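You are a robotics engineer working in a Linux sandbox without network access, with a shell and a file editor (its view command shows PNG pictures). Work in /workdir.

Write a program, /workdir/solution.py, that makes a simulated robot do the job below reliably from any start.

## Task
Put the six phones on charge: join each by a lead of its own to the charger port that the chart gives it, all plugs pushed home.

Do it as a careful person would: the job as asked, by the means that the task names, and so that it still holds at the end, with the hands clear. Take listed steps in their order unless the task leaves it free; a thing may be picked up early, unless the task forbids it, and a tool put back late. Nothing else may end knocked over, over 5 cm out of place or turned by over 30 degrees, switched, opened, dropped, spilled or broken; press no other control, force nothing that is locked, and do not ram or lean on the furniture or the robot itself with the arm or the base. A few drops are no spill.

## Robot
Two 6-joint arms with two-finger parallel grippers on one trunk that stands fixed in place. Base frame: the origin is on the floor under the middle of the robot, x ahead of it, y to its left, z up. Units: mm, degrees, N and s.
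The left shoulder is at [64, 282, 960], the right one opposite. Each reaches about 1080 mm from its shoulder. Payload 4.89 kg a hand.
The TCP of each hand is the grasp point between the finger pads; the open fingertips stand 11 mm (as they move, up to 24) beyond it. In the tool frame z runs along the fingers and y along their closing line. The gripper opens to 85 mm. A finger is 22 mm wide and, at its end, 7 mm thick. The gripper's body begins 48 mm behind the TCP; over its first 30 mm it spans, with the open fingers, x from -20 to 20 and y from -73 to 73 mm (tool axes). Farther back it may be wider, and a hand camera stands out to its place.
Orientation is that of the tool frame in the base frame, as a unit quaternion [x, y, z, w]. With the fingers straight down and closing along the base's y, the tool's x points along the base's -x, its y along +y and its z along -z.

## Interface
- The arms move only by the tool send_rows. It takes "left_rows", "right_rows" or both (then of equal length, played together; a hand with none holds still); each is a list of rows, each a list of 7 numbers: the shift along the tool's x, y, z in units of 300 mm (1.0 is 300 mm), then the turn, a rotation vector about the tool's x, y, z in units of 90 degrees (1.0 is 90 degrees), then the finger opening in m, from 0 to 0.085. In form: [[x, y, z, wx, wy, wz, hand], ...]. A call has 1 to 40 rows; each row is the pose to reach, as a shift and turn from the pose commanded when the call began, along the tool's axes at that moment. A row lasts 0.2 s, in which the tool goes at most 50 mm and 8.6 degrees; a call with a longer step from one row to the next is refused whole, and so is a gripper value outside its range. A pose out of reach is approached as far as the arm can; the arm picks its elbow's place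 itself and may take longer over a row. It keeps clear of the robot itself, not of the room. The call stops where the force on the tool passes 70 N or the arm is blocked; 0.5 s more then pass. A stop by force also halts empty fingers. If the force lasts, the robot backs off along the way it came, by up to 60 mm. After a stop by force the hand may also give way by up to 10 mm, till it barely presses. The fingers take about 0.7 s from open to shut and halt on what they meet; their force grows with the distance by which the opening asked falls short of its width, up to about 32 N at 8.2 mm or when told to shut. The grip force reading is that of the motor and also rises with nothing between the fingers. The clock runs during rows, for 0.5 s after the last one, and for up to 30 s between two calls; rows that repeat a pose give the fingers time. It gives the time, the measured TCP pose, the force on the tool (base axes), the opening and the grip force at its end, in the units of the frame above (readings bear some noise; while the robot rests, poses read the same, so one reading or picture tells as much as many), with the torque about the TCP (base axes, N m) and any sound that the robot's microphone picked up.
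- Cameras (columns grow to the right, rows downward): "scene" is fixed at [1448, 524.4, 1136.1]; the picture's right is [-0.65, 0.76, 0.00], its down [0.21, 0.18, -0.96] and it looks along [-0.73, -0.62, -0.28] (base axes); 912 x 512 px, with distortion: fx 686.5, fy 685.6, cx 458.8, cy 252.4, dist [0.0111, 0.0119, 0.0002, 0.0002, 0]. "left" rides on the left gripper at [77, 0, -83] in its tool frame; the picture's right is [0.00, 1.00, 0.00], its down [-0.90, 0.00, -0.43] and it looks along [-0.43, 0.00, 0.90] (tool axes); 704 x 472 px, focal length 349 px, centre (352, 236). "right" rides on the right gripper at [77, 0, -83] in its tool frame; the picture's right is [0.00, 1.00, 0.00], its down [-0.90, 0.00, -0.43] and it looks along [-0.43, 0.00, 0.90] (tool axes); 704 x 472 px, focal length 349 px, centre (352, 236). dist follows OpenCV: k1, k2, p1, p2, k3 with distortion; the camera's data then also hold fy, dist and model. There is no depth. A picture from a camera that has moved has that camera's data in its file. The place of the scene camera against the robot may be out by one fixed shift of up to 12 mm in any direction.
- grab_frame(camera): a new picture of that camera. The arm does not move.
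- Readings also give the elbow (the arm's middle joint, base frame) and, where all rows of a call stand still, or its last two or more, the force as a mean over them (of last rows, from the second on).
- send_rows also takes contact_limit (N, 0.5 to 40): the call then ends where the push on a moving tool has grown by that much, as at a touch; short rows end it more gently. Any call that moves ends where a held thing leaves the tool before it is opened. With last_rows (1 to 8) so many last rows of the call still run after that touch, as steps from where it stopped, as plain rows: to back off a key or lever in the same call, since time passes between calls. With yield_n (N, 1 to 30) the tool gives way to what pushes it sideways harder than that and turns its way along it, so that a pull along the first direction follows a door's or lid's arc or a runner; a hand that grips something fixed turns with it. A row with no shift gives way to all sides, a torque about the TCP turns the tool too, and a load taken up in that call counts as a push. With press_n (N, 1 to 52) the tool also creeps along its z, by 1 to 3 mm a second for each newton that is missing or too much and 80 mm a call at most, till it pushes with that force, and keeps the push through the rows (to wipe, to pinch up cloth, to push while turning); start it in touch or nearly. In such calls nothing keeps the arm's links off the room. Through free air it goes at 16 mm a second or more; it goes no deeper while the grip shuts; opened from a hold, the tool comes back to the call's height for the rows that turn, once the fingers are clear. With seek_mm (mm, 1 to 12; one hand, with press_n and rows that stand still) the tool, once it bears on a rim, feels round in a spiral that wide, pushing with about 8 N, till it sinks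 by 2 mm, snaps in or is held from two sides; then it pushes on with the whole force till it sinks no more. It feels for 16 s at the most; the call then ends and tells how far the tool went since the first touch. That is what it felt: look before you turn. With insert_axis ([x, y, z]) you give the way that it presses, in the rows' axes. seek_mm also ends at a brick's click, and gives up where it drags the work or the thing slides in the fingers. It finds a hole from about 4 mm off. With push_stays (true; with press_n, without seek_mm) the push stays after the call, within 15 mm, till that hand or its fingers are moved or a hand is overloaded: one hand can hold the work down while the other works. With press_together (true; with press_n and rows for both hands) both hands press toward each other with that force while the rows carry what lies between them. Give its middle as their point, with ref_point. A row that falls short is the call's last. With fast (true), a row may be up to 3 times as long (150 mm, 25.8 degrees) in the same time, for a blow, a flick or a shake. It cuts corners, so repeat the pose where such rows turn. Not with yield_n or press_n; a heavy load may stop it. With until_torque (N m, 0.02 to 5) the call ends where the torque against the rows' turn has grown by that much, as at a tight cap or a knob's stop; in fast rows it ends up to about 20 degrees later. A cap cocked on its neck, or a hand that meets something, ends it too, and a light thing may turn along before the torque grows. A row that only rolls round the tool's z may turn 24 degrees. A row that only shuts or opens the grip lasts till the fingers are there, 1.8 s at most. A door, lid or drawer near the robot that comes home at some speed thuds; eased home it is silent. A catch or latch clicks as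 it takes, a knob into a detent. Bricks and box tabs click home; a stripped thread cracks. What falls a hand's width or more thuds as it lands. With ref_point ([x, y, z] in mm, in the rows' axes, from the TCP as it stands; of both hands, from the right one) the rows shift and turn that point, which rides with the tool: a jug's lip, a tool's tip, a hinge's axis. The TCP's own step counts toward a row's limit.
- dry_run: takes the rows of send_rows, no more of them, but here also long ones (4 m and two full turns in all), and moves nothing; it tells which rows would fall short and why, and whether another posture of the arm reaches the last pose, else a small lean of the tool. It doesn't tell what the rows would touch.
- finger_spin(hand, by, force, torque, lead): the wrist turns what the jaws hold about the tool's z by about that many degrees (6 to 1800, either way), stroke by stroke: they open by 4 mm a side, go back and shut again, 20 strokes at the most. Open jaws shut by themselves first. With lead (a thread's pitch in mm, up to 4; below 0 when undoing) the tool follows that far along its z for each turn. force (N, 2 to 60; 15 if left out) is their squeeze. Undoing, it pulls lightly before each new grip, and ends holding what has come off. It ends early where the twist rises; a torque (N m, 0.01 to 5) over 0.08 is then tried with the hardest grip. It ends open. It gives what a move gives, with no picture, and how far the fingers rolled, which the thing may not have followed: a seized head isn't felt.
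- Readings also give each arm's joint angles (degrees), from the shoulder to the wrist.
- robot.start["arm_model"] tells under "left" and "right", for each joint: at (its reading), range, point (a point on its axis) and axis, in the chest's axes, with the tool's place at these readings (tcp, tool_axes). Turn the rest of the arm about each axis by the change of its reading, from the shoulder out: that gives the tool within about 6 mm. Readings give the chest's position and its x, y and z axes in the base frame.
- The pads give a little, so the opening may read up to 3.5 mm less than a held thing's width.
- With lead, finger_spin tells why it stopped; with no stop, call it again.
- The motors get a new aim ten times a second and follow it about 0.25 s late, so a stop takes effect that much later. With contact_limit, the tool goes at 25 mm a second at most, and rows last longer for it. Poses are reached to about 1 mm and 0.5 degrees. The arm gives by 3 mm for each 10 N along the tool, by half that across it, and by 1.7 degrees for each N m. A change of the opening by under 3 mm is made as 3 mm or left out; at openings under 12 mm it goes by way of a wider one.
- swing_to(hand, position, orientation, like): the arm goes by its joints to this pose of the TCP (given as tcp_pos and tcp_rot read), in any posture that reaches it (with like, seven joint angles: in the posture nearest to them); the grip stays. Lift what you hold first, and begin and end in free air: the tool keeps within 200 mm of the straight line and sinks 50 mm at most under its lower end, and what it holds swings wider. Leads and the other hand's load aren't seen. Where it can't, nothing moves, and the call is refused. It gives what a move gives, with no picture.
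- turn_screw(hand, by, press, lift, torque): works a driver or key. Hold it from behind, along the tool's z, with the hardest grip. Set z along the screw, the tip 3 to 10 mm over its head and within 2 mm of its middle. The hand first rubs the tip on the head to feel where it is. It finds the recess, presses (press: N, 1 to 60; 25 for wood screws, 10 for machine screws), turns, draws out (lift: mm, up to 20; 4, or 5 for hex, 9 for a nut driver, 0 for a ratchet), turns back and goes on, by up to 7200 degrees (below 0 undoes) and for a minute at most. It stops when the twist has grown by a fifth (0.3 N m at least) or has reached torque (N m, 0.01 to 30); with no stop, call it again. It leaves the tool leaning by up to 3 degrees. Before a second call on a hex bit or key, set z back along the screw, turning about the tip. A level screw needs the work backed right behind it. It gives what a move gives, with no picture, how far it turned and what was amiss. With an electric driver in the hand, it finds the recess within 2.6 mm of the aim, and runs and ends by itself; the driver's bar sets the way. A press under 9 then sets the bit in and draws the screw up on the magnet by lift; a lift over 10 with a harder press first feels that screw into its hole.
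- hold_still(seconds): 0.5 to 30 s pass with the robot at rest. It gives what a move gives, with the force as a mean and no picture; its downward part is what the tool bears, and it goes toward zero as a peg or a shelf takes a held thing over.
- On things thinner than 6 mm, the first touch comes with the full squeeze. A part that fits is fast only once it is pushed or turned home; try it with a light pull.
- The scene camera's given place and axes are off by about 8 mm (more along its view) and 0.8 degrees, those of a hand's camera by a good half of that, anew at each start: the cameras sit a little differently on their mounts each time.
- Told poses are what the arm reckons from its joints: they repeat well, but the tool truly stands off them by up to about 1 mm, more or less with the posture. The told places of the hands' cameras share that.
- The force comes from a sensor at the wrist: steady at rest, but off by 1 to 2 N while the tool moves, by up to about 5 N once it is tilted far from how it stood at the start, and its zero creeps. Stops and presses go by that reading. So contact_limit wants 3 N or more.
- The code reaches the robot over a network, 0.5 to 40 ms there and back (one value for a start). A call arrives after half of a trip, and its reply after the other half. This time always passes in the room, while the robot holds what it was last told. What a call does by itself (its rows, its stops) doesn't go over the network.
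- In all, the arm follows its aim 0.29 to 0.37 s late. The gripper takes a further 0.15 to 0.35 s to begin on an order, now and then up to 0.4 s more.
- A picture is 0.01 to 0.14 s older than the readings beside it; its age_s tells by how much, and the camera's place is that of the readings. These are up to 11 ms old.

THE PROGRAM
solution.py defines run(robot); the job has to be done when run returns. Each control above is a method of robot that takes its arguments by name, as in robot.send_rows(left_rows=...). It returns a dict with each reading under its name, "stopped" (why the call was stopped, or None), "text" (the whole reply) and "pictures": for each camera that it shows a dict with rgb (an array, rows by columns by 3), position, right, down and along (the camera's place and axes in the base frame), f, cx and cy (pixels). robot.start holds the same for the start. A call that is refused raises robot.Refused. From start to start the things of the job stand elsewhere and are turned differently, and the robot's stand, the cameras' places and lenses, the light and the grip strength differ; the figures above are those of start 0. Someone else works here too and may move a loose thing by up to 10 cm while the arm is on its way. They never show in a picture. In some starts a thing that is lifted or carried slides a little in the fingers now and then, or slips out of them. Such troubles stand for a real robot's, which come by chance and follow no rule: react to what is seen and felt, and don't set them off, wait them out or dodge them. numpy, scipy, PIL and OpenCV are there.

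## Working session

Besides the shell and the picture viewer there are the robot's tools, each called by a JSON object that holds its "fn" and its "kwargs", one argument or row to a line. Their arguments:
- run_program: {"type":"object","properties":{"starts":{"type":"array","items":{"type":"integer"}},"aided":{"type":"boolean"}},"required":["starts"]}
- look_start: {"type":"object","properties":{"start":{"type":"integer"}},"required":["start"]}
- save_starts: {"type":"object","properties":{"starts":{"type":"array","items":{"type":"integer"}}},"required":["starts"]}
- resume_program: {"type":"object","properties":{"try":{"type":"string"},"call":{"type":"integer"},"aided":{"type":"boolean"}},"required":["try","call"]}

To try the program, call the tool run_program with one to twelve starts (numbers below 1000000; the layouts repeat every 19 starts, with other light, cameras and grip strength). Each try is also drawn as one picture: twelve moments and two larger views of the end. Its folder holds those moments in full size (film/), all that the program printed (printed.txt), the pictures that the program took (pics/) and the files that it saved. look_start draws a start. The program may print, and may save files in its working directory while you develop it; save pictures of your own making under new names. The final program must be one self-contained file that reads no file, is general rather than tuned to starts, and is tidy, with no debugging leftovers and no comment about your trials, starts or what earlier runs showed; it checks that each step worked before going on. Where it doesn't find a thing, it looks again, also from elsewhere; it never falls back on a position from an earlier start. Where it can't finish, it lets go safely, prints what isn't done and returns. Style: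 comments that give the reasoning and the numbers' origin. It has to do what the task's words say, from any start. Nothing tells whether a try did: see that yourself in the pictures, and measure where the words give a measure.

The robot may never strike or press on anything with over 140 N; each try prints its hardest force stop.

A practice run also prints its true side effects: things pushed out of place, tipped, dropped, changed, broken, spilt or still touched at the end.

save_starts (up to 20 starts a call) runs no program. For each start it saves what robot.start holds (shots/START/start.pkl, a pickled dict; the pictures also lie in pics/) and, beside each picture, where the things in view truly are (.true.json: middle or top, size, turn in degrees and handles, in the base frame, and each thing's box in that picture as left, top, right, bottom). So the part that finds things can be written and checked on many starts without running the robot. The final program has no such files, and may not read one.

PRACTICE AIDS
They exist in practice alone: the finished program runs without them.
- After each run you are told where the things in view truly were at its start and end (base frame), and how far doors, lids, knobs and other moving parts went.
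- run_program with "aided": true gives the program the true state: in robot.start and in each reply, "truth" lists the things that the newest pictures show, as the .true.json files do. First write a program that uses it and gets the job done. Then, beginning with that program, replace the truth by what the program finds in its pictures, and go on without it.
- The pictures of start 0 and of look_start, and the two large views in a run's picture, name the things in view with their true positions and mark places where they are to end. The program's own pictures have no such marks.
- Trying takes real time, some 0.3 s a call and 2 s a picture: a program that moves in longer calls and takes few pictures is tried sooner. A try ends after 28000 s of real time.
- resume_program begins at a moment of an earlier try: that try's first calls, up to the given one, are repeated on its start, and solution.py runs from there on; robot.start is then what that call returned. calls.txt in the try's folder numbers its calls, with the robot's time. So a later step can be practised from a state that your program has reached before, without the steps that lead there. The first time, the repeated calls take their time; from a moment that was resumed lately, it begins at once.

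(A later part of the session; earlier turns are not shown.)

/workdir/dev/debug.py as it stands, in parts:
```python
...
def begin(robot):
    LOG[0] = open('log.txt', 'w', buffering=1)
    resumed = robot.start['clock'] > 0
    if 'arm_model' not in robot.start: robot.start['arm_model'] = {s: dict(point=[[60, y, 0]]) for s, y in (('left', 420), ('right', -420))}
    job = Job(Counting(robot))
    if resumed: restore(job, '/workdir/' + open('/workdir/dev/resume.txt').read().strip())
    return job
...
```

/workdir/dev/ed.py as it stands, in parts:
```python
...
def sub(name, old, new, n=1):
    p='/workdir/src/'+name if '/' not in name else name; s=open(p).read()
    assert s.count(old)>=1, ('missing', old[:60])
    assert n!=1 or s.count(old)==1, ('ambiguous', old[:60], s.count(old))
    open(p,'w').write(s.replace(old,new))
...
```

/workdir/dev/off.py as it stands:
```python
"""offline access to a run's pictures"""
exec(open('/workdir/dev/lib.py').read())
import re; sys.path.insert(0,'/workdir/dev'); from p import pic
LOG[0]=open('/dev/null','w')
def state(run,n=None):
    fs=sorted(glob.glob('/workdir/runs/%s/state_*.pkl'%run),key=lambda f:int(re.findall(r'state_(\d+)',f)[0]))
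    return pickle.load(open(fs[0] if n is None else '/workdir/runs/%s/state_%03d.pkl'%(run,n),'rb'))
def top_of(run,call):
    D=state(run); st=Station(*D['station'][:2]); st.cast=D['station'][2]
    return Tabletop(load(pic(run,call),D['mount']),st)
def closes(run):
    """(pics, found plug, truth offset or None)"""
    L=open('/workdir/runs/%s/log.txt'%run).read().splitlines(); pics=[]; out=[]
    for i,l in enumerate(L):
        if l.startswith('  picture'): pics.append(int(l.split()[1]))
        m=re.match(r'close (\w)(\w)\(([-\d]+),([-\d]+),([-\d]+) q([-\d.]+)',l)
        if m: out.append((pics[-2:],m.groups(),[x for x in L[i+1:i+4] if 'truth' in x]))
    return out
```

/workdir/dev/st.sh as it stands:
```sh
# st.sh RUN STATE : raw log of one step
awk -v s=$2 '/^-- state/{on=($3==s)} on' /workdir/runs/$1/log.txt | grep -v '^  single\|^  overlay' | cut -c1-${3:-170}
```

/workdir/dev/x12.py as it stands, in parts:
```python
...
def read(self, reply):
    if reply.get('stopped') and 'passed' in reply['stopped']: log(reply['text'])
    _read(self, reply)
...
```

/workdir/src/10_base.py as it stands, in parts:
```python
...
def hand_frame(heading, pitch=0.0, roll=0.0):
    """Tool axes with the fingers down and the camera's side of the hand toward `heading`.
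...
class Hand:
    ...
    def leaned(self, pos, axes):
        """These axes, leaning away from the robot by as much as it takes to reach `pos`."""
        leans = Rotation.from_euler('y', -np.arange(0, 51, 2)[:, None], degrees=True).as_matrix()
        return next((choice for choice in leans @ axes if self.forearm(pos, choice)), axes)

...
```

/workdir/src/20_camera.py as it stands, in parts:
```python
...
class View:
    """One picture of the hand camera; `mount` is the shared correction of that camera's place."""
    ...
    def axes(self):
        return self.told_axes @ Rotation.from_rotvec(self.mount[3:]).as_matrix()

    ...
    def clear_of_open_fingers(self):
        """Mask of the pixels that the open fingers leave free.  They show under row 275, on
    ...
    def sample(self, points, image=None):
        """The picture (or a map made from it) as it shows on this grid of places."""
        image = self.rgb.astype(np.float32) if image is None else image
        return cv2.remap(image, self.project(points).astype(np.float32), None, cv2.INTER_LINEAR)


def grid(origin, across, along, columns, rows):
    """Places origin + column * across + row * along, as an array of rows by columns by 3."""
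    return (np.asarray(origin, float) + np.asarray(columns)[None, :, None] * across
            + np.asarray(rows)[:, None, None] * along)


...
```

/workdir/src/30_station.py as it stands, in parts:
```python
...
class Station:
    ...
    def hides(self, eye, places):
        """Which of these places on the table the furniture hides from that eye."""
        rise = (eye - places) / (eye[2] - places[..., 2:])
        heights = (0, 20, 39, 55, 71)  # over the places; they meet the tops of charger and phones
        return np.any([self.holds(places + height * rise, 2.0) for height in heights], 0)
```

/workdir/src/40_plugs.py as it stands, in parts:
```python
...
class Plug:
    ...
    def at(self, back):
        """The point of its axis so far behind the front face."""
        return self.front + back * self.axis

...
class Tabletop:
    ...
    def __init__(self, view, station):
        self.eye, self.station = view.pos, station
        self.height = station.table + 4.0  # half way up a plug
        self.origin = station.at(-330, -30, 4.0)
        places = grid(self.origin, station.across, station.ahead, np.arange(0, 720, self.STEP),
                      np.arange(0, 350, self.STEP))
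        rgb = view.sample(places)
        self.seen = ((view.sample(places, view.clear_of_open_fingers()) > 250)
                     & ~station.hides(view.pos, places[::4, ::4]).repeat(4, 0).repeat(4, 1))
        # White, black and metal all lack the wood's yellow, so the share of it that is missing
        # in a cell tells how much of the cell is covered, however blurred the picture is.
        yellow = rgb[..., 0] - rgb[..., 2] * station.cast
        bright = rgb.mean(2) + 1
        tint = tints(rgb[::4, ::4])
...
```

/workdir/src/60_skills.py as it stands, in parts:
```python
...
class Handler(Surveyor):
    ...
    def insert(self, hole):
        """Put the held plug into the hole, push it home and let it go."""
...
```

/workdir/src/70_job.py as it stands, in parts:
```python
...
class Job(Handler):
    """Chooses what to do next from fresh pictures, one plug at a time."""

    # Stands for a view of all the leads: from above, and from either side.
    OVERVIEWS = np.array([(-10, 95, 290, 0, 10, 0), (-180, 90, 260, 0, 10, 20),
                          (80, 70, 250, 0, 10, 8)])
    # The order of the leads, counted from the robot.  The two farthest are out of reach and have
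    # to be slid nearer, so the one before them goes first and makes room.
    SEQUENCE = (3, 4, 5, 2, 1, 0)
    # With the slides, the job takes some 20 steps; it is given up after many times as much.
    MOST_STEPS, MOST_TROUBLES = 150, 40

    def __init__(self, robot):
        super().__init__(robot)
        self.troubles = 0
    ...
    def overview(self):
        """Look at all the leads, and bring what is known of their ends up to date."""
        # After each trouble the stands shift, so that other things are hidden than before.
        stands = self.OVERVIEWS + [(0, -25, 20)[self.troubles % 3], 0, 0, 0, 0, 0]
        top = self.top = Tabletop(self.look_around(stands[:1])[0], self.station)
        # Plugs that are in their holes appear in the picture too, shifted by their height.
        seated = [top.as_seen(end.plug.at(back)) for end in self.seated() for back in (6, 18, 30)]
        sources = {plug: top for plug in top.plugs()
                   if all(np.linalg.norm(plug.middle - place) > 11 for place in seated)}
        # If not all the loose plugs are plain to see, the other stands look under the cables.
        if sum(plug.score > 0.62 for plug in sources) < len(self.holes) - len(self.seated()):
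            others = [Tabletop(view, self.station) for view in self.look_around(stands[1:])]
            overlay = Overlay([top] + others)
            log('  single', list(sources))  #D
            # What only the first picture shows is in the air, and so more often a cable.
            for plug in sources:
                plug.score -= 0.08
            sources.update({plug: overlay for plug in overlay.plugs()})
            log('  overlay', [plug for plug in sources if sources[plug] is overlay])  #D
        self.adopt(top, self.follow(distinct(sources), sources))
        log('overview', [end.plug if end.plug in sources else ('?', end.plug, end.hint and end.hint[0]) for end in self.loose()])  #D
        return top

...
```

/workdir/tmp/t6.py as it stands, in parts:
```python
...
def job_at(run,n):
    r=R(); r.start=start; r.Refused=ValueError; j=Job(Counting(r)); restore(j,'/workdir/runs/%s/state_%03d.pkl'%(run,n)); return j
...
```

```bash
cd /workdir && cat > tmp/t17.py <<'E'
exec(open('/workdir/tmp/t6.py').read().split("if __name__")[0])
j=job_at('039_start17',448); st=j.station
def synth(stand):
    pos=st.at(*stand[:3]); axes=j.hand.leaned(pos,hand_frame(st.heading+stand[3],*stand[4:]))
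    return View(dict(rgb=np.zeros((472,704,3),np.uint8),position=pos+axes@[77,0,-83],right=axes@[0,1,0],down=axes@[-.9,0,-.43],along=axes@[-.43,0,.9],f=349,cx=352,cy=236),np.zeros(6))
def seen(stand):
    v=synth(stand); places=grid(st.at(0,0,4),st.across,st.ahead,np.arange(-330,390,1.),np.arange(-60,320,1.))
    return (v.sample(places,v.clear_of_open_fingers())>250)&~st.hides(v.pos,places)
rows=[]
for stands in eval(sys.argv[1]):
    im=np.dstack([seen(s) for s in stands]).astype(np.uint8)*200
    im=np.ascontiguousarray(im[::-1])
    for a in range(-300,390,100): cv2.line(im,(a+330,0),(a+330,380),(90,90,90),1)
    for a in range(0,320,100): cv2.line(im,(0,319-a),(720,319-a),(90,90,90),1)
    rows.append(im)
while len(rows)%2: rows.append(0*rows[0])
cv2.imwrite('/workdir/tmp/m.png',np.vstack([np.hstack(rows[i:i+2]) for i in range(0,len(rows),2)])[...,::-1])
E
python tmp/t17.py "[Job.OVERVIEWS, [(-10, 95, 290, 0, 10, 0), (-180, 50, 260, 0, 10, 20),(80, 70, 250, 0, 10, 8)], [(-35, 70, 290, 0, 10, 0), (-205, 25, 260, 0, 10, 20),(55, 45, 250, 0, 10, 8)], [(10, 55, 290, 0, 10, 0), (-160, 10, 260, 0, 10, 20),(100, 30, 250, 0, 10, 8)]]"
```

```text
(no output)
```

View /workdir/tmp/m.png

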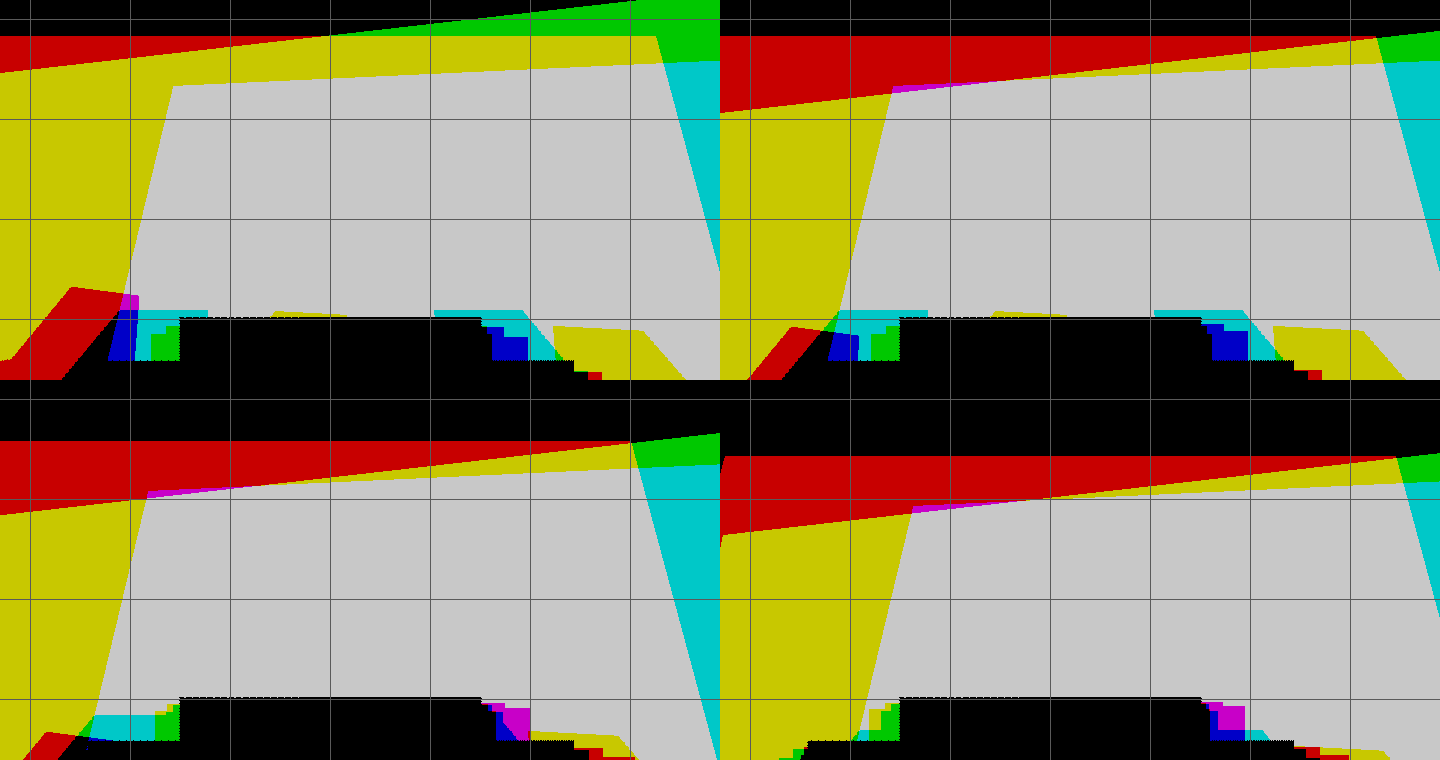

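```bash
cd /workdir && cat dev/ed.py && cat > tmp/e1.py <<'E'
import sys; sys.path.insert(0,'/workdir/dev')
from ed import *
sub(J, '''    # Stands for a view of all the leads: from above, and from either side.
    OVERVIEWS = np.array([(-10, 95, 290, 0, 10, 0), (-180, 90, 260, 0, 10, 20),
                          (80, 70, 250, 0, 10, 8)])
''', '''    # Stands for a view of all the leads: from above, and from either side.  The other two also
    # see the table beside the charger's ends, which the fingers hide from the first.
    OVERVIEWS = np.array([(-10, 95, 290, 0, 10, 0), (-180, 35, 260, 0, 10, 20),
                          (80, 70, 250, 0, 10, 8)])
''')
sub(J, '''        stands = self.OVERVIEWS + [(0, -25, 20)[self.troubles % 3], 0, 0, 0, 0, 0]
''', '''        stands = self.OVERVIEWS + [*((0, 0), (-25, -20), (20, -35))[self.troubles % 3], 0, 0, 0, 0]
''')
sub(P, 'station.at(-330, -30, 4.0)', 'station.at(-330, -46, 4.0)')
sub(P, 'np.arange(0, 350, self.STEP)', 'np.arange(0, 366, self.STEP)')
E
python tmp/e1.py && sh dev/build.sh && python tmp/t17.py "[Job.OVERVIEWS+[a,b,0,0,0,0] for a,b in ((0,0),(-25,-20),(20,-35))]"; cat dev/build.sh; cat dev/debug.py
```

```text
"""tiny edit helpers"""
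def sub(name, old, new, n=1):
    p='/workdir/src/'+name if '/' not in name else name; s=open(p).read()
    assert s.count(old)>=1, ('missing', old[:60])
    assert n!=1 or s.count(old)==1, ('ambiguous', old[:60], s.count(old))
    open(p,'w').write(s.replace(old,new))
def between(name, start, stop, new):
    """replace from `start` up to (not including) `stop` (None = end of file)"""
    p='/workdir/src/'+name if '/' not in name else name; s=open(p).read()
    assert s.count(start)==1, ('start', start, s.count(start))
    i=s.index(start); j=len(s) if stop is None else s.index(stop,i+1)
    open(p,'w').write(s[:i]+new+s[j:])
B,C,S,H,P,V,K,J='10_base.py 20_camera.py 30_station.py 35_chart.py 40_plugs.py 50_survey.py 60_skills.py 70_job.py'.split()
cd /workdir
if [ "$1" = final ]; then cat src/*.py | grep -v '#D$' > solution.py; else cat src/*.py dev/debug.py $1 > solution.py; fi
python -m py_compile solution.py


class Counting:
    def __init__(self, robot): self.r, self.n, self.start, self.Refused = robot, 0, robot.start, robot.Refused
    def __getattr__(self, name):
        def call(**kw):
            self.n += 1
            return getattr(self.r, name)(**kw)
        return call
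def P2(p): return p and (p.kind.name, p.front, p.heading, p.white, p.score, p.tilt)
def P1(t): return t and Plug(WIDE if t[0] == 'wide' else SMALL, *t[1:])
def dump(job):
    st, H, E = job.station, job.holes, job.ends
    pickle.dump(dict(n=job.robot.n, mount=job.mount, station=(st.origin, st.heading, st.cast), chart=job.chart.__dict__,
        holes=[(h.name, h.kind.name, h.place, H.index(h.partner)) for h in H], contrasts=[h.contrast for h in H],
        ends=[(P2(e.plug), e.white, E.index(e.twin), (H.index(e.hole), H.index(e.goal)) if e.hole else None, {k: v for k, v in e.__dict__.items() if k in ('failures', 'shifts', 'fumbles', 'setbacks', 'searched', 'eye')}) for e in E],
        extra={k: v for k, v in job.__dict__.items() if k in ('bias', 'troubles')}), open('state_%03d.pkl' % job.robot.n, 'wb'))
def restore(job, path):
    D = pickle.load(open(path, 'rb')); job.mount[:] = D['mount']; job.station = Station(*D['station'][:2]); job.station.cast = D['station'][2]
    job.chart = Chart.__new__(Chart); job.chart.__dict__ = D['chart']; job.__dict__.update(D['extra'])
    H = job.holes = [Hole(name, WIDE if kind == 'wide' else SMALL, place) for name, kind, place, _ in D['holes']]
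    for h, d, c in zip(H, D['holes'], D.get('contrasts', [0.3] * 12)): h.partner, h.contrast = H[d[3]], c
    E = job.ends = [End(P1(d[0]), np.array([785, 100, 1110.])) for d in D['ends']]
    for e, d in zip(E, D['ends']):
        e.white, e.twin = d[1], E[d[2]]
        if isinstance(d[4], dict): e.__dict__.update(d[4])
        if d[3] is not None: e.hole, e.goal = (H[d[3]],) * 2 if isinstance(d[3], int) else (H[d[3][0]], H[d[3][1]]); e.hole.end = e
    job.robot.n = D['n']; job.survey = lambda: None
def peek(job, tag=''):
    job.picture(); hand, hold = job.hand, job.hold
    if hold:
        c = hand.pos + hand.axes @ hold.front + (hold.kind.length - hold.kind.tip_length) / 2 * job.station.ahead
        for t in job.truth:
            if t['name'].startswith(hold.kind.name) and np.linalg.norm(t['centre'] - c) < 14: log('   in hand', tag, t['centre'] - c, (t['yaw'] - 90) % 360, t['tilt'], t['foot_top_z'])
def truths(job, c): return [t for T in job.all_truth for t in T if 'plug' in t['name'] and np.linalg.norm(t['centre'] - c) < 6][-1:]
Job.truths = truths
class Abort(Exception): pass
_step, _picture, _recover = Job.step, Surveyor.picture, Job.recover
def step(self, *a):
    dump(self); log('-- state', self.robot.n); self.n_steps = getattr(self, 'n_steps', 0) + 1
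    if self.n_steps > MAX_STEPS: self.picture(); raise Abort
    return _step(self, *a)
def recover(self):
    self.n_troubles = getattr(self, 'n_troubles', 0) + 1
    if self.n_troubles > MAX_TROUBLES: self.picture(); raise Abort
    return _recover(self)
def picture(self):
    view = _picture(self)
    self.all_truth = getattr(self, 'all_truth', [])[-7:] + [self.truth]
    if self.truth: pickle.dump((self.robot.n, self.truth), open('truth.pkl', 'ab'))
    return view
Job.step, Job.recover, Job.peek, Surveyor.picture = step, recover, peek, picture
MAX_TROUBLES, MAX_STEPS = 18, 60
def begin(robot):
    LOG[0] = open('log.txt', 'w', buffering=1)
    resumed = robot.start['clock'] > 0
    if 'arm_model' not in robot.start: robot.start['arm_model'] = {s: dict(point=[[60, y, 0]]) for s, y in (('left', 420), ('right', -420))}
    job = Job(Counting(robot))
    if resumed: restore(job, '/workdir/' + open('/workdir/dev/resume.txt').read().strip())
    return job
def run(robot):
    job = begin(robot)
    for stage in (job.work, job.withdraw):
        try: stage()
        except FAILURES as trouble: print('Stopped:', trouble)
        except Abort: print('ABORT')
    job.picture()
    print('Not done:', job.shortcomings(), 'troubles', job.troubles, job.hand.pops)
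```

View /workdir/tmp/m.png

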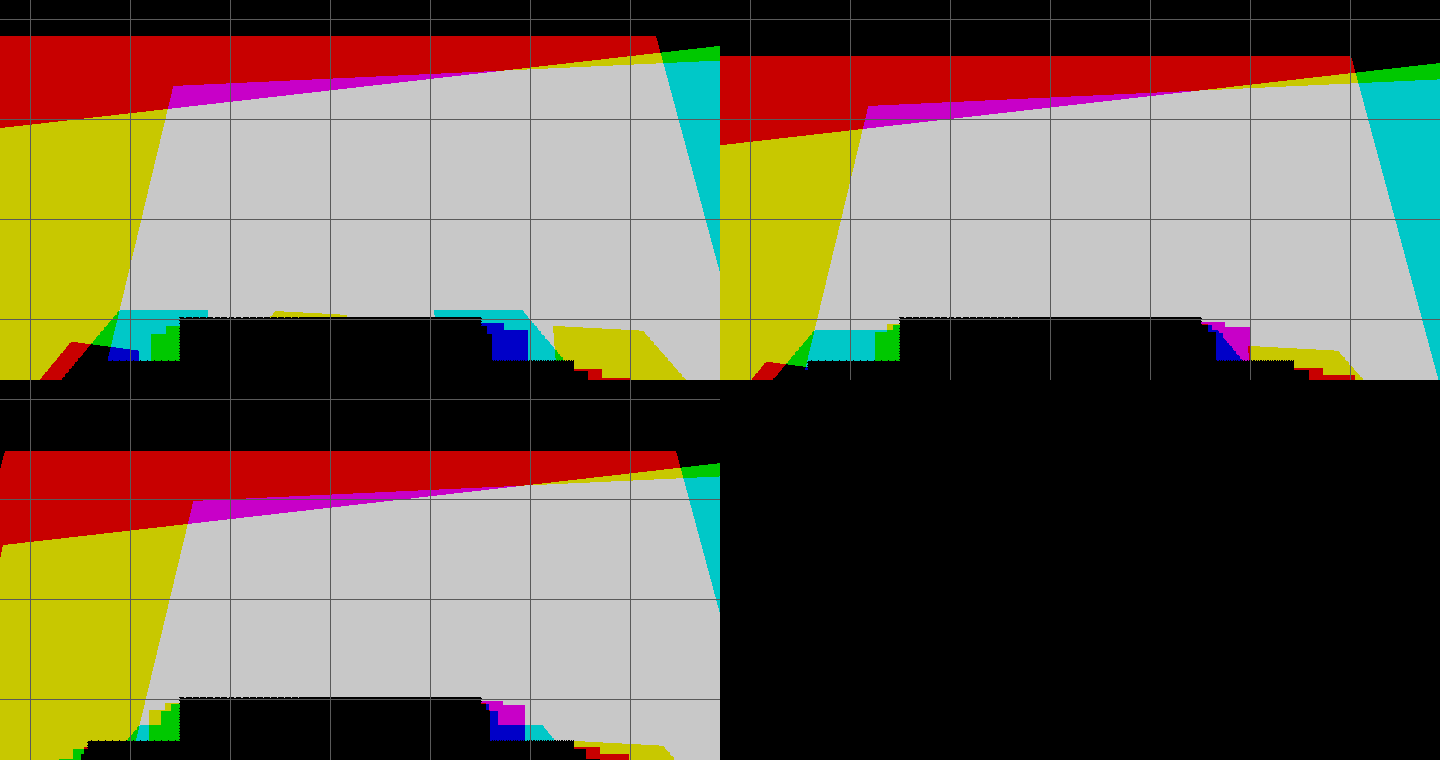

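```bash
cd /workdir; sh dev/st.sh 039_start16 170 | cut -c1-230; grep -l "passed its limit" runs/03[2-9]*/log.txt
```

```text
-- state 170
    r 10 aim [531.6 -86.8 873.6] at [531.6 -86.6 873.3] F [0.2 0.4 0.4] gap 85.2 t 265.9  
  picture 172
    r 3 aim [601.6 -87.2 873.6] at [601.7 -87.5 873.8] F [0.3 0.1 0.7] gap 85.2 t 267.2  
  picture 174
socket [-194.5  -50.8   70. ] 0.49 was [-194.2  -50.8   70. ] 0.5
    r 2 aim [609.4 -87.2 873.6] at [608.9 -87.4 872.8] F [-0.2  0.3  0.4] gap 85.2 t 268.3  
  picture 176
    r 3 aim [679.4 -87.6 873.6] at [679.1 -87.9 873.5] F [0.1 0.3 0.9] gap 85.2 t 269.5  
  picture 178
socket [-116.2  -50.5   70. ] 0.72 was [-116.5  -50.5   70. ] 0.68
    r 5 aim [840.9 -88.5 873.6] at [840.9 -89.  873.4] F [0.3 0.4 0.4] gap 85.2 t 271.2  
  picture 180
    r 4 aim [910.9 -88.8 873.6] at [910.6 -89.2 874. ] F [ 0.9  0.9 -0.4] gap 85.2 t 272.6  
  picture 182
socket [117.5 -49.7  70. ] 0.67 was [117.7 -49.2  70. ] 0.65
    r 4 aim [840.9 -88.5 873.6] at [841.2 -88.4 873.6] F [0.4 0.5 0.2] gap 85.2 t 274.1  
  picture 184
    r 3 aim [910.9 -88.8 873.6] at [910.8 -89.4 873.7] F [1.2 0.7 0.1] gap 85.2 t 275.4  
  picture 186
socket [196.7 -49.   70. ] 0.49 was [195.7 -48.5  70. ] 0.59
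    r 8 aim [ 786.4   16.8 1028.6] at [ 786.2   17.3 1029. ] F [ 0.  -0.5 -0.4] gap 85.2 t 277.7  
  picture 188
overview [ww(715,-5,77 q0.78), sw(678,1,78 q0.79), ww(1020,-17,95 q0.76), sw(982,-20,95 q0.76), wb(794,26,91 q0.77), sb(757,32,82 q0.70), wb(623,-2,120 q0.74), sb(591,-22
shift ww(1020,-17,95 q0.76) to ww(946,-23,95 q0.76)
shift sw(982,-20,95 q0.76) to sw(916,-23,95 q0.76)
    r 6 aim [857.  -19.5 854.6] at [857.4 -19.3 854. ] F [ 0.1 -0.2 -0.1] gap 85.2 t 284.4  
  picture 190
    r 4 aim [933.4 -19.9 876. ] at [933.5 -19.7 876. ] F [ 1.3  0.5 -1.6] gap 85.2 t 286.1  
  picture 192
close sw(981,-20,94 q0.76)
   truth small white plug [ 0.1 -1.   0.9] 94.0 tilt 0
slide sw(981,-20,94 q0.76) [-64.5  -3.1] 0 near 0 hand 0 0 24
  way 0 0 0.04 of 0.04
    r 5 aim [964.5 -21.  804.6] at [964.4 -21.1 804.5] F [ 1.1  0.6 -1. ] gap 0.0 t 288.2  
    r 10 aim [978.7 -19.9 772.6] at [978.5 -20.2 772.4] F [ 2.   0.5 -0.8] gap 0.0 t 290.8  
    r 4 aim [978.7 -19.9 764.6] at [978.9 -20.1 769.7] F [ 1.6 -0.1 -0.7] gap 0.0 t 292.1 stopped in row 4 (right hand): the force on the tool changed by as muc 
  pressed -2.1149998793761826
    r 40 aim [915.2 -22.8 768.9] at [933.6 -22.  770.5] F [0.1 1.2 1.4] gap 0.0 t 298.4 stopped in row 30 (right hand): the force on the tool passed its limit 
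    r 5 aim [913.4 -21.9 855.4] at [913.4 -21.8 856.1] F [ 0.9  0.2 -0.9] gap 0.0 t 302.6  
runs/034_start46/log.txt
runs/035_start131/log.txt
runs/037_start200/log.txt
runs/039_start16/log.txt
```

```bash
cd /workdir && for f in $(grep -l "passed its limit" runs/03[2-9]*/log.txt); do echo == $f; grep -B6 -A2 "passed its limit" $f | cut -c1-230; done
```

```text
== runs/034_start46/log.txt
slide sb(874,-15,109 q0.71 z744.2 t8.5) [-14.6   8.6] -4 hand 0 0 0
  way 0 0 0.05 of 0.05
    r 7 aim [874.2 -15.  811.6] at [874.1 -15.1 812.6] F [-0.2  0.6 -0.3] gap 0.0 t 502.7  
    r 11 aim [874.2 -15.  776.6] at [873.9 -14.9 777.2] F [-0.3  0.5 -0.2] gap 0.0 t 505.6  
    r 6 aim [874.2 -15.  764.9] at [874.  -14.7 770.7] F [0.4 0.3 1.7] gap 0.0 t 507.4 stopped in row 6 (right hand): the force on the tool changed by as muc 
  pressed -3.025459803237095
    r 17 aim [858.4  -5.7 774.5] at [858.4  -6.2 770.7] F [-1.   1.1  1.5] gap 0.0 t 511.4 stopped in row 17 (right hand): the force on the tool passed its limit 
    r 5 aim [858.4  -6.2 855.9] at [859.2  -6.6 856.1] F [-0.4  0.6 -0.3] gap 0.0 t 515.5  
-- state 264
== runs/035_start131/log.txt
slide sw(848,-52,75 q0.69 z747.3 t24.7) [ 7.1 35.7] 0 near 0 hand 0 0 -3
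  way 0 0 1.03 of 0.98
    r 6 aim [845.3 -51.8 819. ] at [845.4 -51.5 819.4] F [-0.3  0.4  0. ] gap 0.0 t 1172.8  
    r 11 aim [843.5 -51.4 784.1] at [843.7 -51.4 784.1] F [-0.4  0.5  0.1] gap 0.0 t 1175.7  
    r 10 aim [843.5 -51.4 765.3] at [843.8 -51.2 771.1] F [-0.3  0.   1.8] gap 0.0 t 1178.3 stopped in row 10 (right hand): the force on the tool changed by as mu 
  pressed -5.970644847712902
    r 29 aim [851.2 -12.5 774.9] at [846.  -38.  770.4] F [0.3 0.9 2.8] gap 0.0 t 1181.2 stopped in row 13 (right hand): the force on the tool passed its limit 
    r 5 aim [846. -38. 856.] at [845.7 -38.3 856.7] F [-0.3  0.3 -0.6] gap 0.0 t 1185.3  
-- state 604
--
slide sw(850,-48,92 q0.73 z744.5 t9.5) [ 9.8 30.8] 0 near 0 hand 0 -15 -3
  way 0 0 0.56 of 0.46
    r 6 aim [846.9 -46.9 812.4] at [846.7 -46.9 812.8] F [-0.6  0.6  0.2] gap 0.0 t 1237.8  
    r 11 aim [845.1 -46.5 777.5] at [845.5 -46.7 777.2] F [ 0.   0.1 -0.5] gap 0.0 t 1240.7  
    r 7 aim [845.1 -46.5 765.3] at [845.7 -46.7 771.2] F [ 0.5 -0.3  1.7] gap 0.0 t 1242.5 stopped in row 7 (right hand): the force on the tool changed by as muc 
  pressed -3.084576226022887
    r 25 aim [855.8 -13.  775. ] at [848.  -37.5 771.4] F [-0.5 -0.7  0.4] gap 0.0 t 1244.9 stopped in row 10 (right hand): the force on the tool passed its limit 
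    r 5 aim [848.  -37.5 856. ] at [847.3 -37.6 855.7] F [-0.4  1.  -1.1] gap 0.0 t 1249.0  
-- state 634
== runs/037_start200/log.txt
  way 0 0 0.05 of 0.05
take ww(943,-47,117 q0.75) -15 10 8
    r 7 aim [936.1 -53.9 811.5] at [935.9 -53.8 811.7] F [ 0.5 -0.7  1.4] gap 0.0 t 515.1  
    r 11 aim [939.5 -47.  777.4] at [939.2 -47.1 778. ] F [ 0.4 -0.9  1.4] gap 0.0 t 517.9  
    r 1 aim [939.4 -47.  777.6] at [939.1 -47.1 778. ] F [ 0.7 -0.8  1.4] gap 30.7 t 519.1  
    r 5 aim [939.5 -47.  767.9] at [939.5 -47.1 768.4] F [ 0.7 -0.5  2.1] gap 30.7 t 520.7  
    r 1 aim [939.5 -47.  768. ] at [939.1 -44.7 769.5] F [-0.2 -0.3  1.7] gap 0.5 t 521.8 stopped in row 1 (right hand): the force on the tool passed its limit  
TROUBLE the fingers closed to 0.5 mm on the wide plug
    r 1 aim [939.1 -44.7 769.5] at [939.6 -45.2 769.8] F [ 0.8 -0.6  1.4] gap 10.1 t 523.0  
== runs/039_start16/log.txt
slide sw(981,-20,94 q0.76) [-64.5  -3.1] 0 near 0 hand 0 0 24
  way 0 0 0.04 of 0.04
    r 5 aim [964.5 -21.  804.6] at [964.4 -21.1 804.5] F [ 1.1  0.6 -1. ] gap 0.0 t 288.2  
    r 10 aim [978.7 -19.9 772.6] at [978.5 -20.2 772.4] F [ 2.   0.5 -0.8] gap 0.0 t 290.8  
    r 4 aim [978.7 -19.9 764.6] at [978.9 -20.1 769.7] F [ 1.6 -0.1 -0.7] gap 0.0 t 292.1 stopped in row 4 (right hand): the force on the tool changed by as muc 
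  pressed -2.1149998793761826
    r 40 aim [915.2 -22.8 768.9] at [933.6 -22.  770.5] F [0.1 1.2 1.4] gap 0.0 t 298.4 stopped in row 30 (right hand): the force on the tool passed its limit 
    r 5 aim [913.4 -21.9 855.4] at [913.4 -21.8 856.1] F [ 0.9  0.2 -0.9] gap 0.0 t 302.6  
-- state 197
```

```bash
cd /workdir && for r in 034_start46 035_start131 037_start200 039_start16; do echo == $r; cat runs/$r/printed.txt | cut -c1-200 | head; grep -n -i -E "passed|limit " runs/$r/calls.txt | grep -v "changed by" | cut -c1-300 | head -5; done; sed -n 190,200p runs/039_start16/calls.txt | cut -c1-250
```

```text
== 034_start46
ABORT
Not done: ['port 1', 'port 4', 'port 5', 'port 6', 'phone 1 in the rack', 'phone 2 in the rack', 'phone 5 in the rack', 'phone 6 in the rack'] troubles 5 []
== 035_start131
ABORT
Not done: ['port 1', 'port 5', 'port 6', 'phone 1 in the rack', 'phone 2 in the rack', 'phone 4 in the rack', 'phone 5 in the rack', 'phone 6 in the rack'] troubles 3 []
== 037_start200
ABORT
Not done: ['phone 4 in the rack'] troubles 17 []
== 039_start16
Not done: [] troubles 1 []
190 284.5 s grab_frame
191 286.1 s send_rows
192 286.1 s grab_frame
193 288.2 s send_rows
194 290.8 s send_rows
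195 292.1 s send_rows
196 298.4 s send_rows
197 302.6 s send_rows
198 304.8 s send_rows
199 304.8 s grab_frame
200 311.5 s send_rows
```

```bash
cd /workdir && cat > solution.py <<'E'
def run(robot):
    print(robot.start['text'])
    print({k: v for k, v in robot.start.items() if k not in ('text', 'pictures', 'truth')})
E
```

```text
(no output)
```

{"fn": "resume_program", "kwargs": {
  "try": "039_start16",
  "call": 196,
  "aided": true
}}

```text
start 16: the program ran to its end; ended at 298 s after 0 calls; force stops 1, the hardest at 70 N; side effects: none; picture: runs/040_start16/film.png
truly, at the start (base frame, mm): white charging lead middle [992.0, 88.0, 742.0]; wide white plug middle [1018.0, -21.0, 744.0], turned -176.0 degrees; small white plug middle [981.0, -24.0, 743.0], turned -176.0 degrees; black charging lead middle [938.0, 75.0, 742.0]; wide black plug middle [947.0, -37.0, 744.0], turned 175.0 degrees; small black plug middle [909.0, -34.0, 743.0], turned 175.0 degrees; white charging lead middle [846.0, 119.0, 742.0]; wide white plug middle [869.0, 9.0, 744.0], turned -178.0 degrees; small white plug middle [831.0, 8.0, 743.0], turned -178.0 degrees; black charging lead middle [784.0, 136.0, 742.0]; wide black plug middle [794.0, 22.0, 744.0], turned -179.0 degrees; small black plug middle [757.0, 29.0, 743.0], turned 172.0 degrees; white charging lead middle [717.0, 104.0, 742.0]; wide white plug middle [714.0, -9.0, 744.0], turned 168.0 degrees; small white plug middle [677.0, -2.0, 743.0], turned 168.0 degrees; black charging lead middle [551.0, 79.0, 740.0]
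truly, at the end (base frame, mm): white charging lead middle [982.0, 87.0, 742.0]; wide white plug middle [1018.0, -21.0, 744.0], turned -176.0 degrees; small white plug middle [938.0, -25.0, 743.0], turned 172.0 degrees; black charging lead middle [859.0, -1.0, 770.0]; white charging lead middle [790.0, 6.0, 768.0]; wide white plug middle [867.0, -71.0, 766.0], turned -180.0 degrees; black charging lead middle [784.0, 136.0, 742.0]; wide black plug middle [794.0, 22.0, 744.0], turned -179.0 degrees; small black plug middle [757.0, 29.0, 743.0], turned 172.0 degrees; white charging lead middle [717.0, 104.0, 742.0]; wide white plug middle [714.0, -9.0, 744.0], turned 168.0 degrees; small white plug middle [677.0, -2.0, 743.0], turned 168.0 degrees; black charging lead middle [551.0, 79.0, 740.0]; wide black plug middle [625.0, -5.0, 744.0], turned -148.0 degrees; small black plug middle [593.0, -25.0, 743.0], turned -148.0 degrees; blue phone middle [912.0, -201.0, 807.0], turned -180.0 degrees
after the stop); the commanded pose is now the measured one', 'clock': 298.4, 'left_tcp_pos': [519.6, 459.9, 1100.4], 'left_tcp_rot': [0.001, 1.0, 0.0, 0.001], 'left_force': [0.2, 0.3, 0.0], 'left_ft_torque': [-0.03, 0.05, -0.03], 'left_finger_gap': 85.2, 'left_grasp_force': 0.1, 'left_joint angles': [-21.9, -6.6, 0.0, 102.5, 95.9, 89.9, -21.9], 'left_elbow': [17.0, 394.9, 1382.1], 'right_tcp_pos': [933.7, -22.0, 770.7], 'right_tcp_rot': [0.674, 0.729, 0.085, 0.081], 'right_force': [0.1, 1.2, 1.4], 'right_ft_torque': [0.0, 0.1, -0.01], 'right_finger_gap': 0.0, 'right_grasp_force': 0.1, 'right_joint angles': [17.3, 77.3, 0.0, 23.0, 113.4, 93.1, 102.4], 'right_elbow': [454.1, -290.0, 1053.1], "right joints allow a turn about the tool's z of": [70.0, -270.0], 'chest position': [0.1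, -0.1, 960.0], 'chest axes': [[1.0, 0.0, 0.0001], [0.0, 1.0, 0.0], [-0.0001, 0.0, 1.0]], 'stops so far': '1, the hardest at 70 N', 'stopped in row 30 (right hand)': 'the force on the tool passed its limit at 70 N (the readings are from after the stop); the commanded pose is now the measured one', 'arm_model': {'left': {'at': [5.59, -3.25, 0.0, 104.13, 100.97, 89.94, 5.53], 'range': [[-170.0, 170.0], [-95.0, 112.0], [0.0, 0.0], [2.0, 164.0], [-66.0, 273.0], [-170.0, 170.0], [-175.0, 175.0]], 'point': [[60.0, 420.0, 0.0], [46.6, 282.7, 0.0], [46.6, 282.7, 0.0], [35.4, 415.4, 424.3], [418.5, 377.9, 350.3], [406.1, 251.5, 350.3], [505.8, 241.6, 250.5]], 'axis': [[0.0, 0.0, -1.0], [0.0974, 0.9952, 0.0], [0.0, 0.0, 0.0], [0.0974, 0.9952, 0.0], [-0.0974, -0.9952, 0.0], [0.9952, -0.0974, 0.0016], [-0.0015, 0.0012, 1.0]], 'slides': [False, False, False, False, False, False, False], 'tcp': [506.0, 241.5, 108.4], 'tool_axes': [[-1.0, 0.0011, -0.0015], [0.0011, 1.0, -0.0012], [0.0015, -0.0012, -1.0]]}, 'right': {'at': [3.27, -5.97, 0.0, 102.96, 97.11, 89.97, 3.22], 'range': [[-170.0, 170.0], [-95.0, 112.0], [0.0, 0.0], [2.0, 164.0], [-66.0, 273.0], [-170.0, 170.0], [-175.0, 175.0]], 'point': [[60.0, -420.0, 0.0], [52.1, -282.2, 0.0], [52.1, -282.2, 0.0], [15.5, -415.5, 422.7], [403.9, -393.3, 375.0], [396.7, -266.5, 375.0], [496.7, -260.8, 275.2]], 'axis': [[0.0, 0.0, 1.0], [-0.0571, 0.9984, 0.0], [0.0, 0.0, 0.0], [-0.0571, 0.9984, 0.0], [0.0571, -0.9984, 0.0], [-0.9984, -0.0571, -0.002], [0.0019, 0.0006, -1.0]], 'slides': [False, False, False, False, False, False, False], 'tcp': [497.0, -260.7, 133.1], 'tool_axes': [[-1.0, -0.0009, -0.0019], [-0.0009, 1.0, 0.0006], [0.0019, 0.0006, -1.0]]}}}
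```

```bash
cd /workdir && sh dev/build.sh && python -c "print([s%19 for s in (245,238,236,247)])"
```

```text
[17, 10, 8, 0]
```

{"fn": "run_program", "kwargs": {
  "starts": [245,238,236,247],
  "aided": true
}}

```text
start 245: the program ran to its end; ended at 754 s after 413 calls; force stops 0; side effects: none; picture: runs/041_start245/film.png
truly, at the start (base frame, mm): white charging lead middle [1032.0, 120.0, 742.0]; wide white plug middle [996.0, 13.0, 744.0], turned 152.0 degrees; small white plug middle [963.0, 31.0, 743.0], turned 152.0 degrees; black charging lead middle [857.0, 129.0, 742.0]; wide black plug middle [874.0, 17.0, 744.0], turned 179.0 degrees; small black plug middle [836.0, 18.0, 743.0], turned 179.0 degrees; white charging lead middle [926.0, 70.0, 742.0]; wide white plug middle [926.0, -42.0, 744.0], turned 170.0 degrees; small white plug middle [888.0, -36.0, 743.0], turned 170.0 degrees; black charging lead middle [736.0, 107.0, 742.0]; wide black plug middle [776.0, 1.0, 744.0], turned -169.0 degrees; small black plug middle [739.0, -6.0, 743.0], turned -169.0 degrees; white charging lead middle [680.0, 101.0, 742.0]; wide white plug middle [696.0, -10.0, 744.0], turned 178.0 degrees; small white plug middle [658.0, -9.0, 743.0], turned 178.0 degrees; black charging lead middle [571.0, 24.0, 742.0]
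truly, at the end (base frame, mm): white charging lead middle [970.0, -49.0, 762.0]; wide white plug middle [915.0, -71.0, 766.0], turned 180.0 degrees; small white plug middle [912.0, -118.0, 808.0], turned 180.0 degrees; black charging lead middle [802.0, -6.0, 765.0]; wide black plug middle [867.0, -71.0, 766.0], turned 180.0 degrees; small black plug middle [757.0, -118.0, 809.0], turned 179.0 degrees; white charging lead middle [918.0, -17.0, 769.0]; wide white plug middle [819.0, -71.0, 766.0], turned 180.0 degrees; small white plug middle [990.0, -118.0, 809.0], turned -180.0 degrees; black charging lead middle [836.0, -5.0, 768.0]; wide black plug middle [771.0, -71.0, 766.0], turned 180.0 degrees; small black plug middle [833.0, -118.0, 809.0], turned -180.0 degrees; white charging lead middle [632.0, -7.0, 771.0]; wide white plug middle [675.0, -71.0, 766.0], turned 180.0 degrees; small white plug middle [678.0, -118.0, 809.0], turned 180.0 degrees; black charging lead middle [639.0, 4.0, 764.0]
Not done: [] troubles 0 []

start 238: the program ran to its end; ended at 825 s after 445 calls; force stops 0; side effects: none; picture: runs/041_start238/film.png
truly, at the start (base frame, mm): white charging lead middle [993.0, 88.0, 742.0]; wide white plug middle [1015.0, -23.0, 744.0], turned -178.0 degrees; small white plug middle [977.0, -24.0, 743.0], turned -178.0 degrees; black charging lead middle [880.0, 69.0, 742.0]; wide black plug middle [927.0, -34.0, 744.0], turned -165.0 degrees; small black plug middle [890.0, -43.0, 743.0], turned -165.0 degrees; white charging lead middle [818.0, 110.0, 742.0]; wide white plug middle [845.0, 0.0, 744.0], turned -176.0 degrees; small white plug middle [807.0, -2.0, 743.0], turned -176.0 degrees; black charging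 lead middle [741.0, 76.0, 743.0]; wide black plug middle [775.0, -32.0, 744.0], turned -172.0 degrees; small black plug middle [737.0, -36.0, 743.0], turned -174.0 degrees; white charging lead middle [701.0, 139.0, 742.0]; wide white plug middle [706.0, 30.0, 744.0], turned 170.0 degrees; small white plug middle [673.0, 27.0, 743.0], turned 172.0 degrees; black charging lead middle [596.0, 26.0, 742.0]
truly, at the end (base frame, mm): white charging lead middle [876.0, -3.0, 770.0]; wide white plug middle [915.0, -71.0, 766.0], turned 180.0 degrees; small white plug middle [912.0, -118.0, 809.0], turned 178.0 degrees; black charging lead middle [897.0, -25.0, 778.0]; wide black plug middle [819.0, -71.0, 766.0], turned 180.0 degrees; small black plug middle [990.0, -118.0, 809.0], turned 180.0 degrees; white charging lead middle [799.0, -6.0, 764.0]; wide white plug middle [867.0, -70.0, 766.0], turned -180.0 degrees; small white plug middle [757.0, -118.0, 809.0], turned 179.0 degrees; black charging lead middle [781.0, -1.0, 767.0]; wide black plug middle [771.0, -71.0, 766.0], turned 180.0 degrees; small black plug middle [833.0, -118.0, 809.0], turned -180.0 degrees; white charging lead middle [691.0, -1.0, 768.0]; wide white plug middle [675.0, -71.0, 766.0], turned 180.0 degrees; small white plug middle [677.0, -118.0, 809.0], turned 180.0 degrees; black charging lead middle [642.0, 6.0, 768.0]
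Not done: [] troubles 0 []

start 236: the program ran to its end; ended at 1040 s after 552 calls; force stops 0; side effects: none; picture: runs/041_start236/film.png
truly, at the start (base frame, mm): white charging lead middle [1009.0, 63.0, 742.0]; wide white plug middle [1014.0, -49.0, 744.0], turned 173.0 degrees; small white plug middle [976.0, -44.0, 743.0], turned 173.0 degrees; black charging lead middle [867.0, 116.0, 743.0]; wide black plug middle [934.0, 25.0, 744.0], turned -155.0 degrees; small black plug middle [900.0, 8.0, 744.0], turned -152.0 degrees; white charging lead middle [880.0, 108.0, 744.0]; wide white plug middle [836.0, 6.0, 744.0], turned 154.0 degrees; small white plug middle [804.0, 25.0, 743.0], turned 146.0 degrees; black charging lead middle [775.0, 91.0, 742.0]; wide black plug middle [785.0, -25.0, 744.0], turned -176.0 degrees; small black plug middle [765.0, -13.0, 743.0], turned -172.0 degrees; white charging lead middle [716.0, 96.0, 743.0]; wide white plug middle [709.0, -16.0, 744.0], turned 170.0 degrees; small white plug middle [673.0, -9.0, 743.0], turned 164.0 degrees; black charging lead middle [668.0, 109.0, 742.0]
truly, at the end (base frame, mm): white charging lead middle [862.0, -16.0, 765.0]; wide white plug middle [915.0, -71.0, 766.0], turned 180.0 degrees; small white plug middle [911.0, -118.0, 809.0], turned -180.0 degrees; black charging lead middle [917.0, -16.0, 771.0]; wide black plug middle [819.0, -71.0, 766.0], turned 180.0 degrees; small black plug middle [989.0, -118.0, 809.0], turned -180.0 degrees; white charging lead middle [807.0, -4.0, 764.0]; wide white plug middle [867.0, -70.0, 766.0], turned 180.0 degrees; small white plug middle [757.0, -118.0, 809.0], turned 178.0 degrees; black charging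 lead middle [821.0, 7.0, 774.0]; wide black plug middle [771.0, -71.0, 766.0], turned 180.0 degrees; small black plug middle [833.0, -118.0, 809.0], turned -180.0 degrees; white charging lead middle [648.0, 0.0, 767.0]; wide white plug middle [675.0, -71.0, 766.0], turned 180.0 degrees; small white plug middle [677.0, -118.0, 809.0], turned 180.0 degrees; black charging lead middle [639.0, 5.0, 767.0]
Not done: [] troubles 4 []

start 247: the program ran to its end; ended at 997 s after 515 calls; force stops 0; side effects: none; picture: runs/041_start247/film.png
truly, at the start (base frame, mm): white charging lead middle [959.0, 71.0, 743.0]; wide white plug middle [1016.0, -26.0, 744.0], turned -160.0 degrees; small white plug middle [985.0, -38.0, 743.0], turned -156.0 degrees; black charging lead middle [918.0, 75.0, 743.0]; wide black plug middle [933.0, -40.0, 744.0], turned -174.0 degrees; small black plug middle [888.0, -30.0, 743.0], turned 176.0 degrees; white charging lead middle [819.0, 74.0, 743.0]; wide white plug middle [851.0, -33.0, 744.0], turned -174.0 degrees; small white plug middle [817.0, -38.0, 743.0], turned -178.0 degrees; black charging lead middle [786.0, 133.0, 743.0]; wide black plug middle [790.0, 19.0, 745.0], turned 170.0 degrees; small black plug middle [754.0, 27.0, 743.0], turned 171.0 degrees; white charging lead middle [724.0, 67.0, 742.0]; wide white plug middle [737.0, -45.0, 744.0], turned 177.0 degrees; small white plug middle [699.0, -43.0, 743.0], turned 177.0 degrees; black charging lead middle [669.0, 177.0, 741.0]
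truly, at the end (base frame, mm): white charging lead middle [930.0, 6.0, 779.0]; wide white plug middle [915.0, -71.0, 766.0], turned 0.0 degrees; small white plug middle [912.0, -118.0, 809.0], turned 180.0 degrees; black charging lead middle [910.0, -17.0, 774.0]; wide black plug middle [819.0, -71.0, 766.0], turned 180.0 degrees; small black plug middle [990.0, -118.0, 809.0], turned -180.0 degrees; white charging lead middle [799.0, -5.0, 762.0]; wide white plug middle [867.0, -70.0, 766.0], turned 180.0 degrees; small white plug middle [757.0, -118.0, 809.0], turned 179.0 degrees; black charging lead middle [837.0, -5.0, 768.0]; wide black plug middle [771.0, -71.0, 766.0], turned 180.0 degrees; small black plug middle [833.0, -118.0, 809.0], turned -180.0 degrees; white charging lead middle [620.0, -25.0, 764.0]; wide white plug middle [675.0, -71.0, 766.0], turned 180.0 degrees; small white plug middle [678.0, -118.0, 809.0], turned 180.0 degrees; black charging lead middle [646.0, -12.0, 768.0]
Not done: [] troubles 1 []
```

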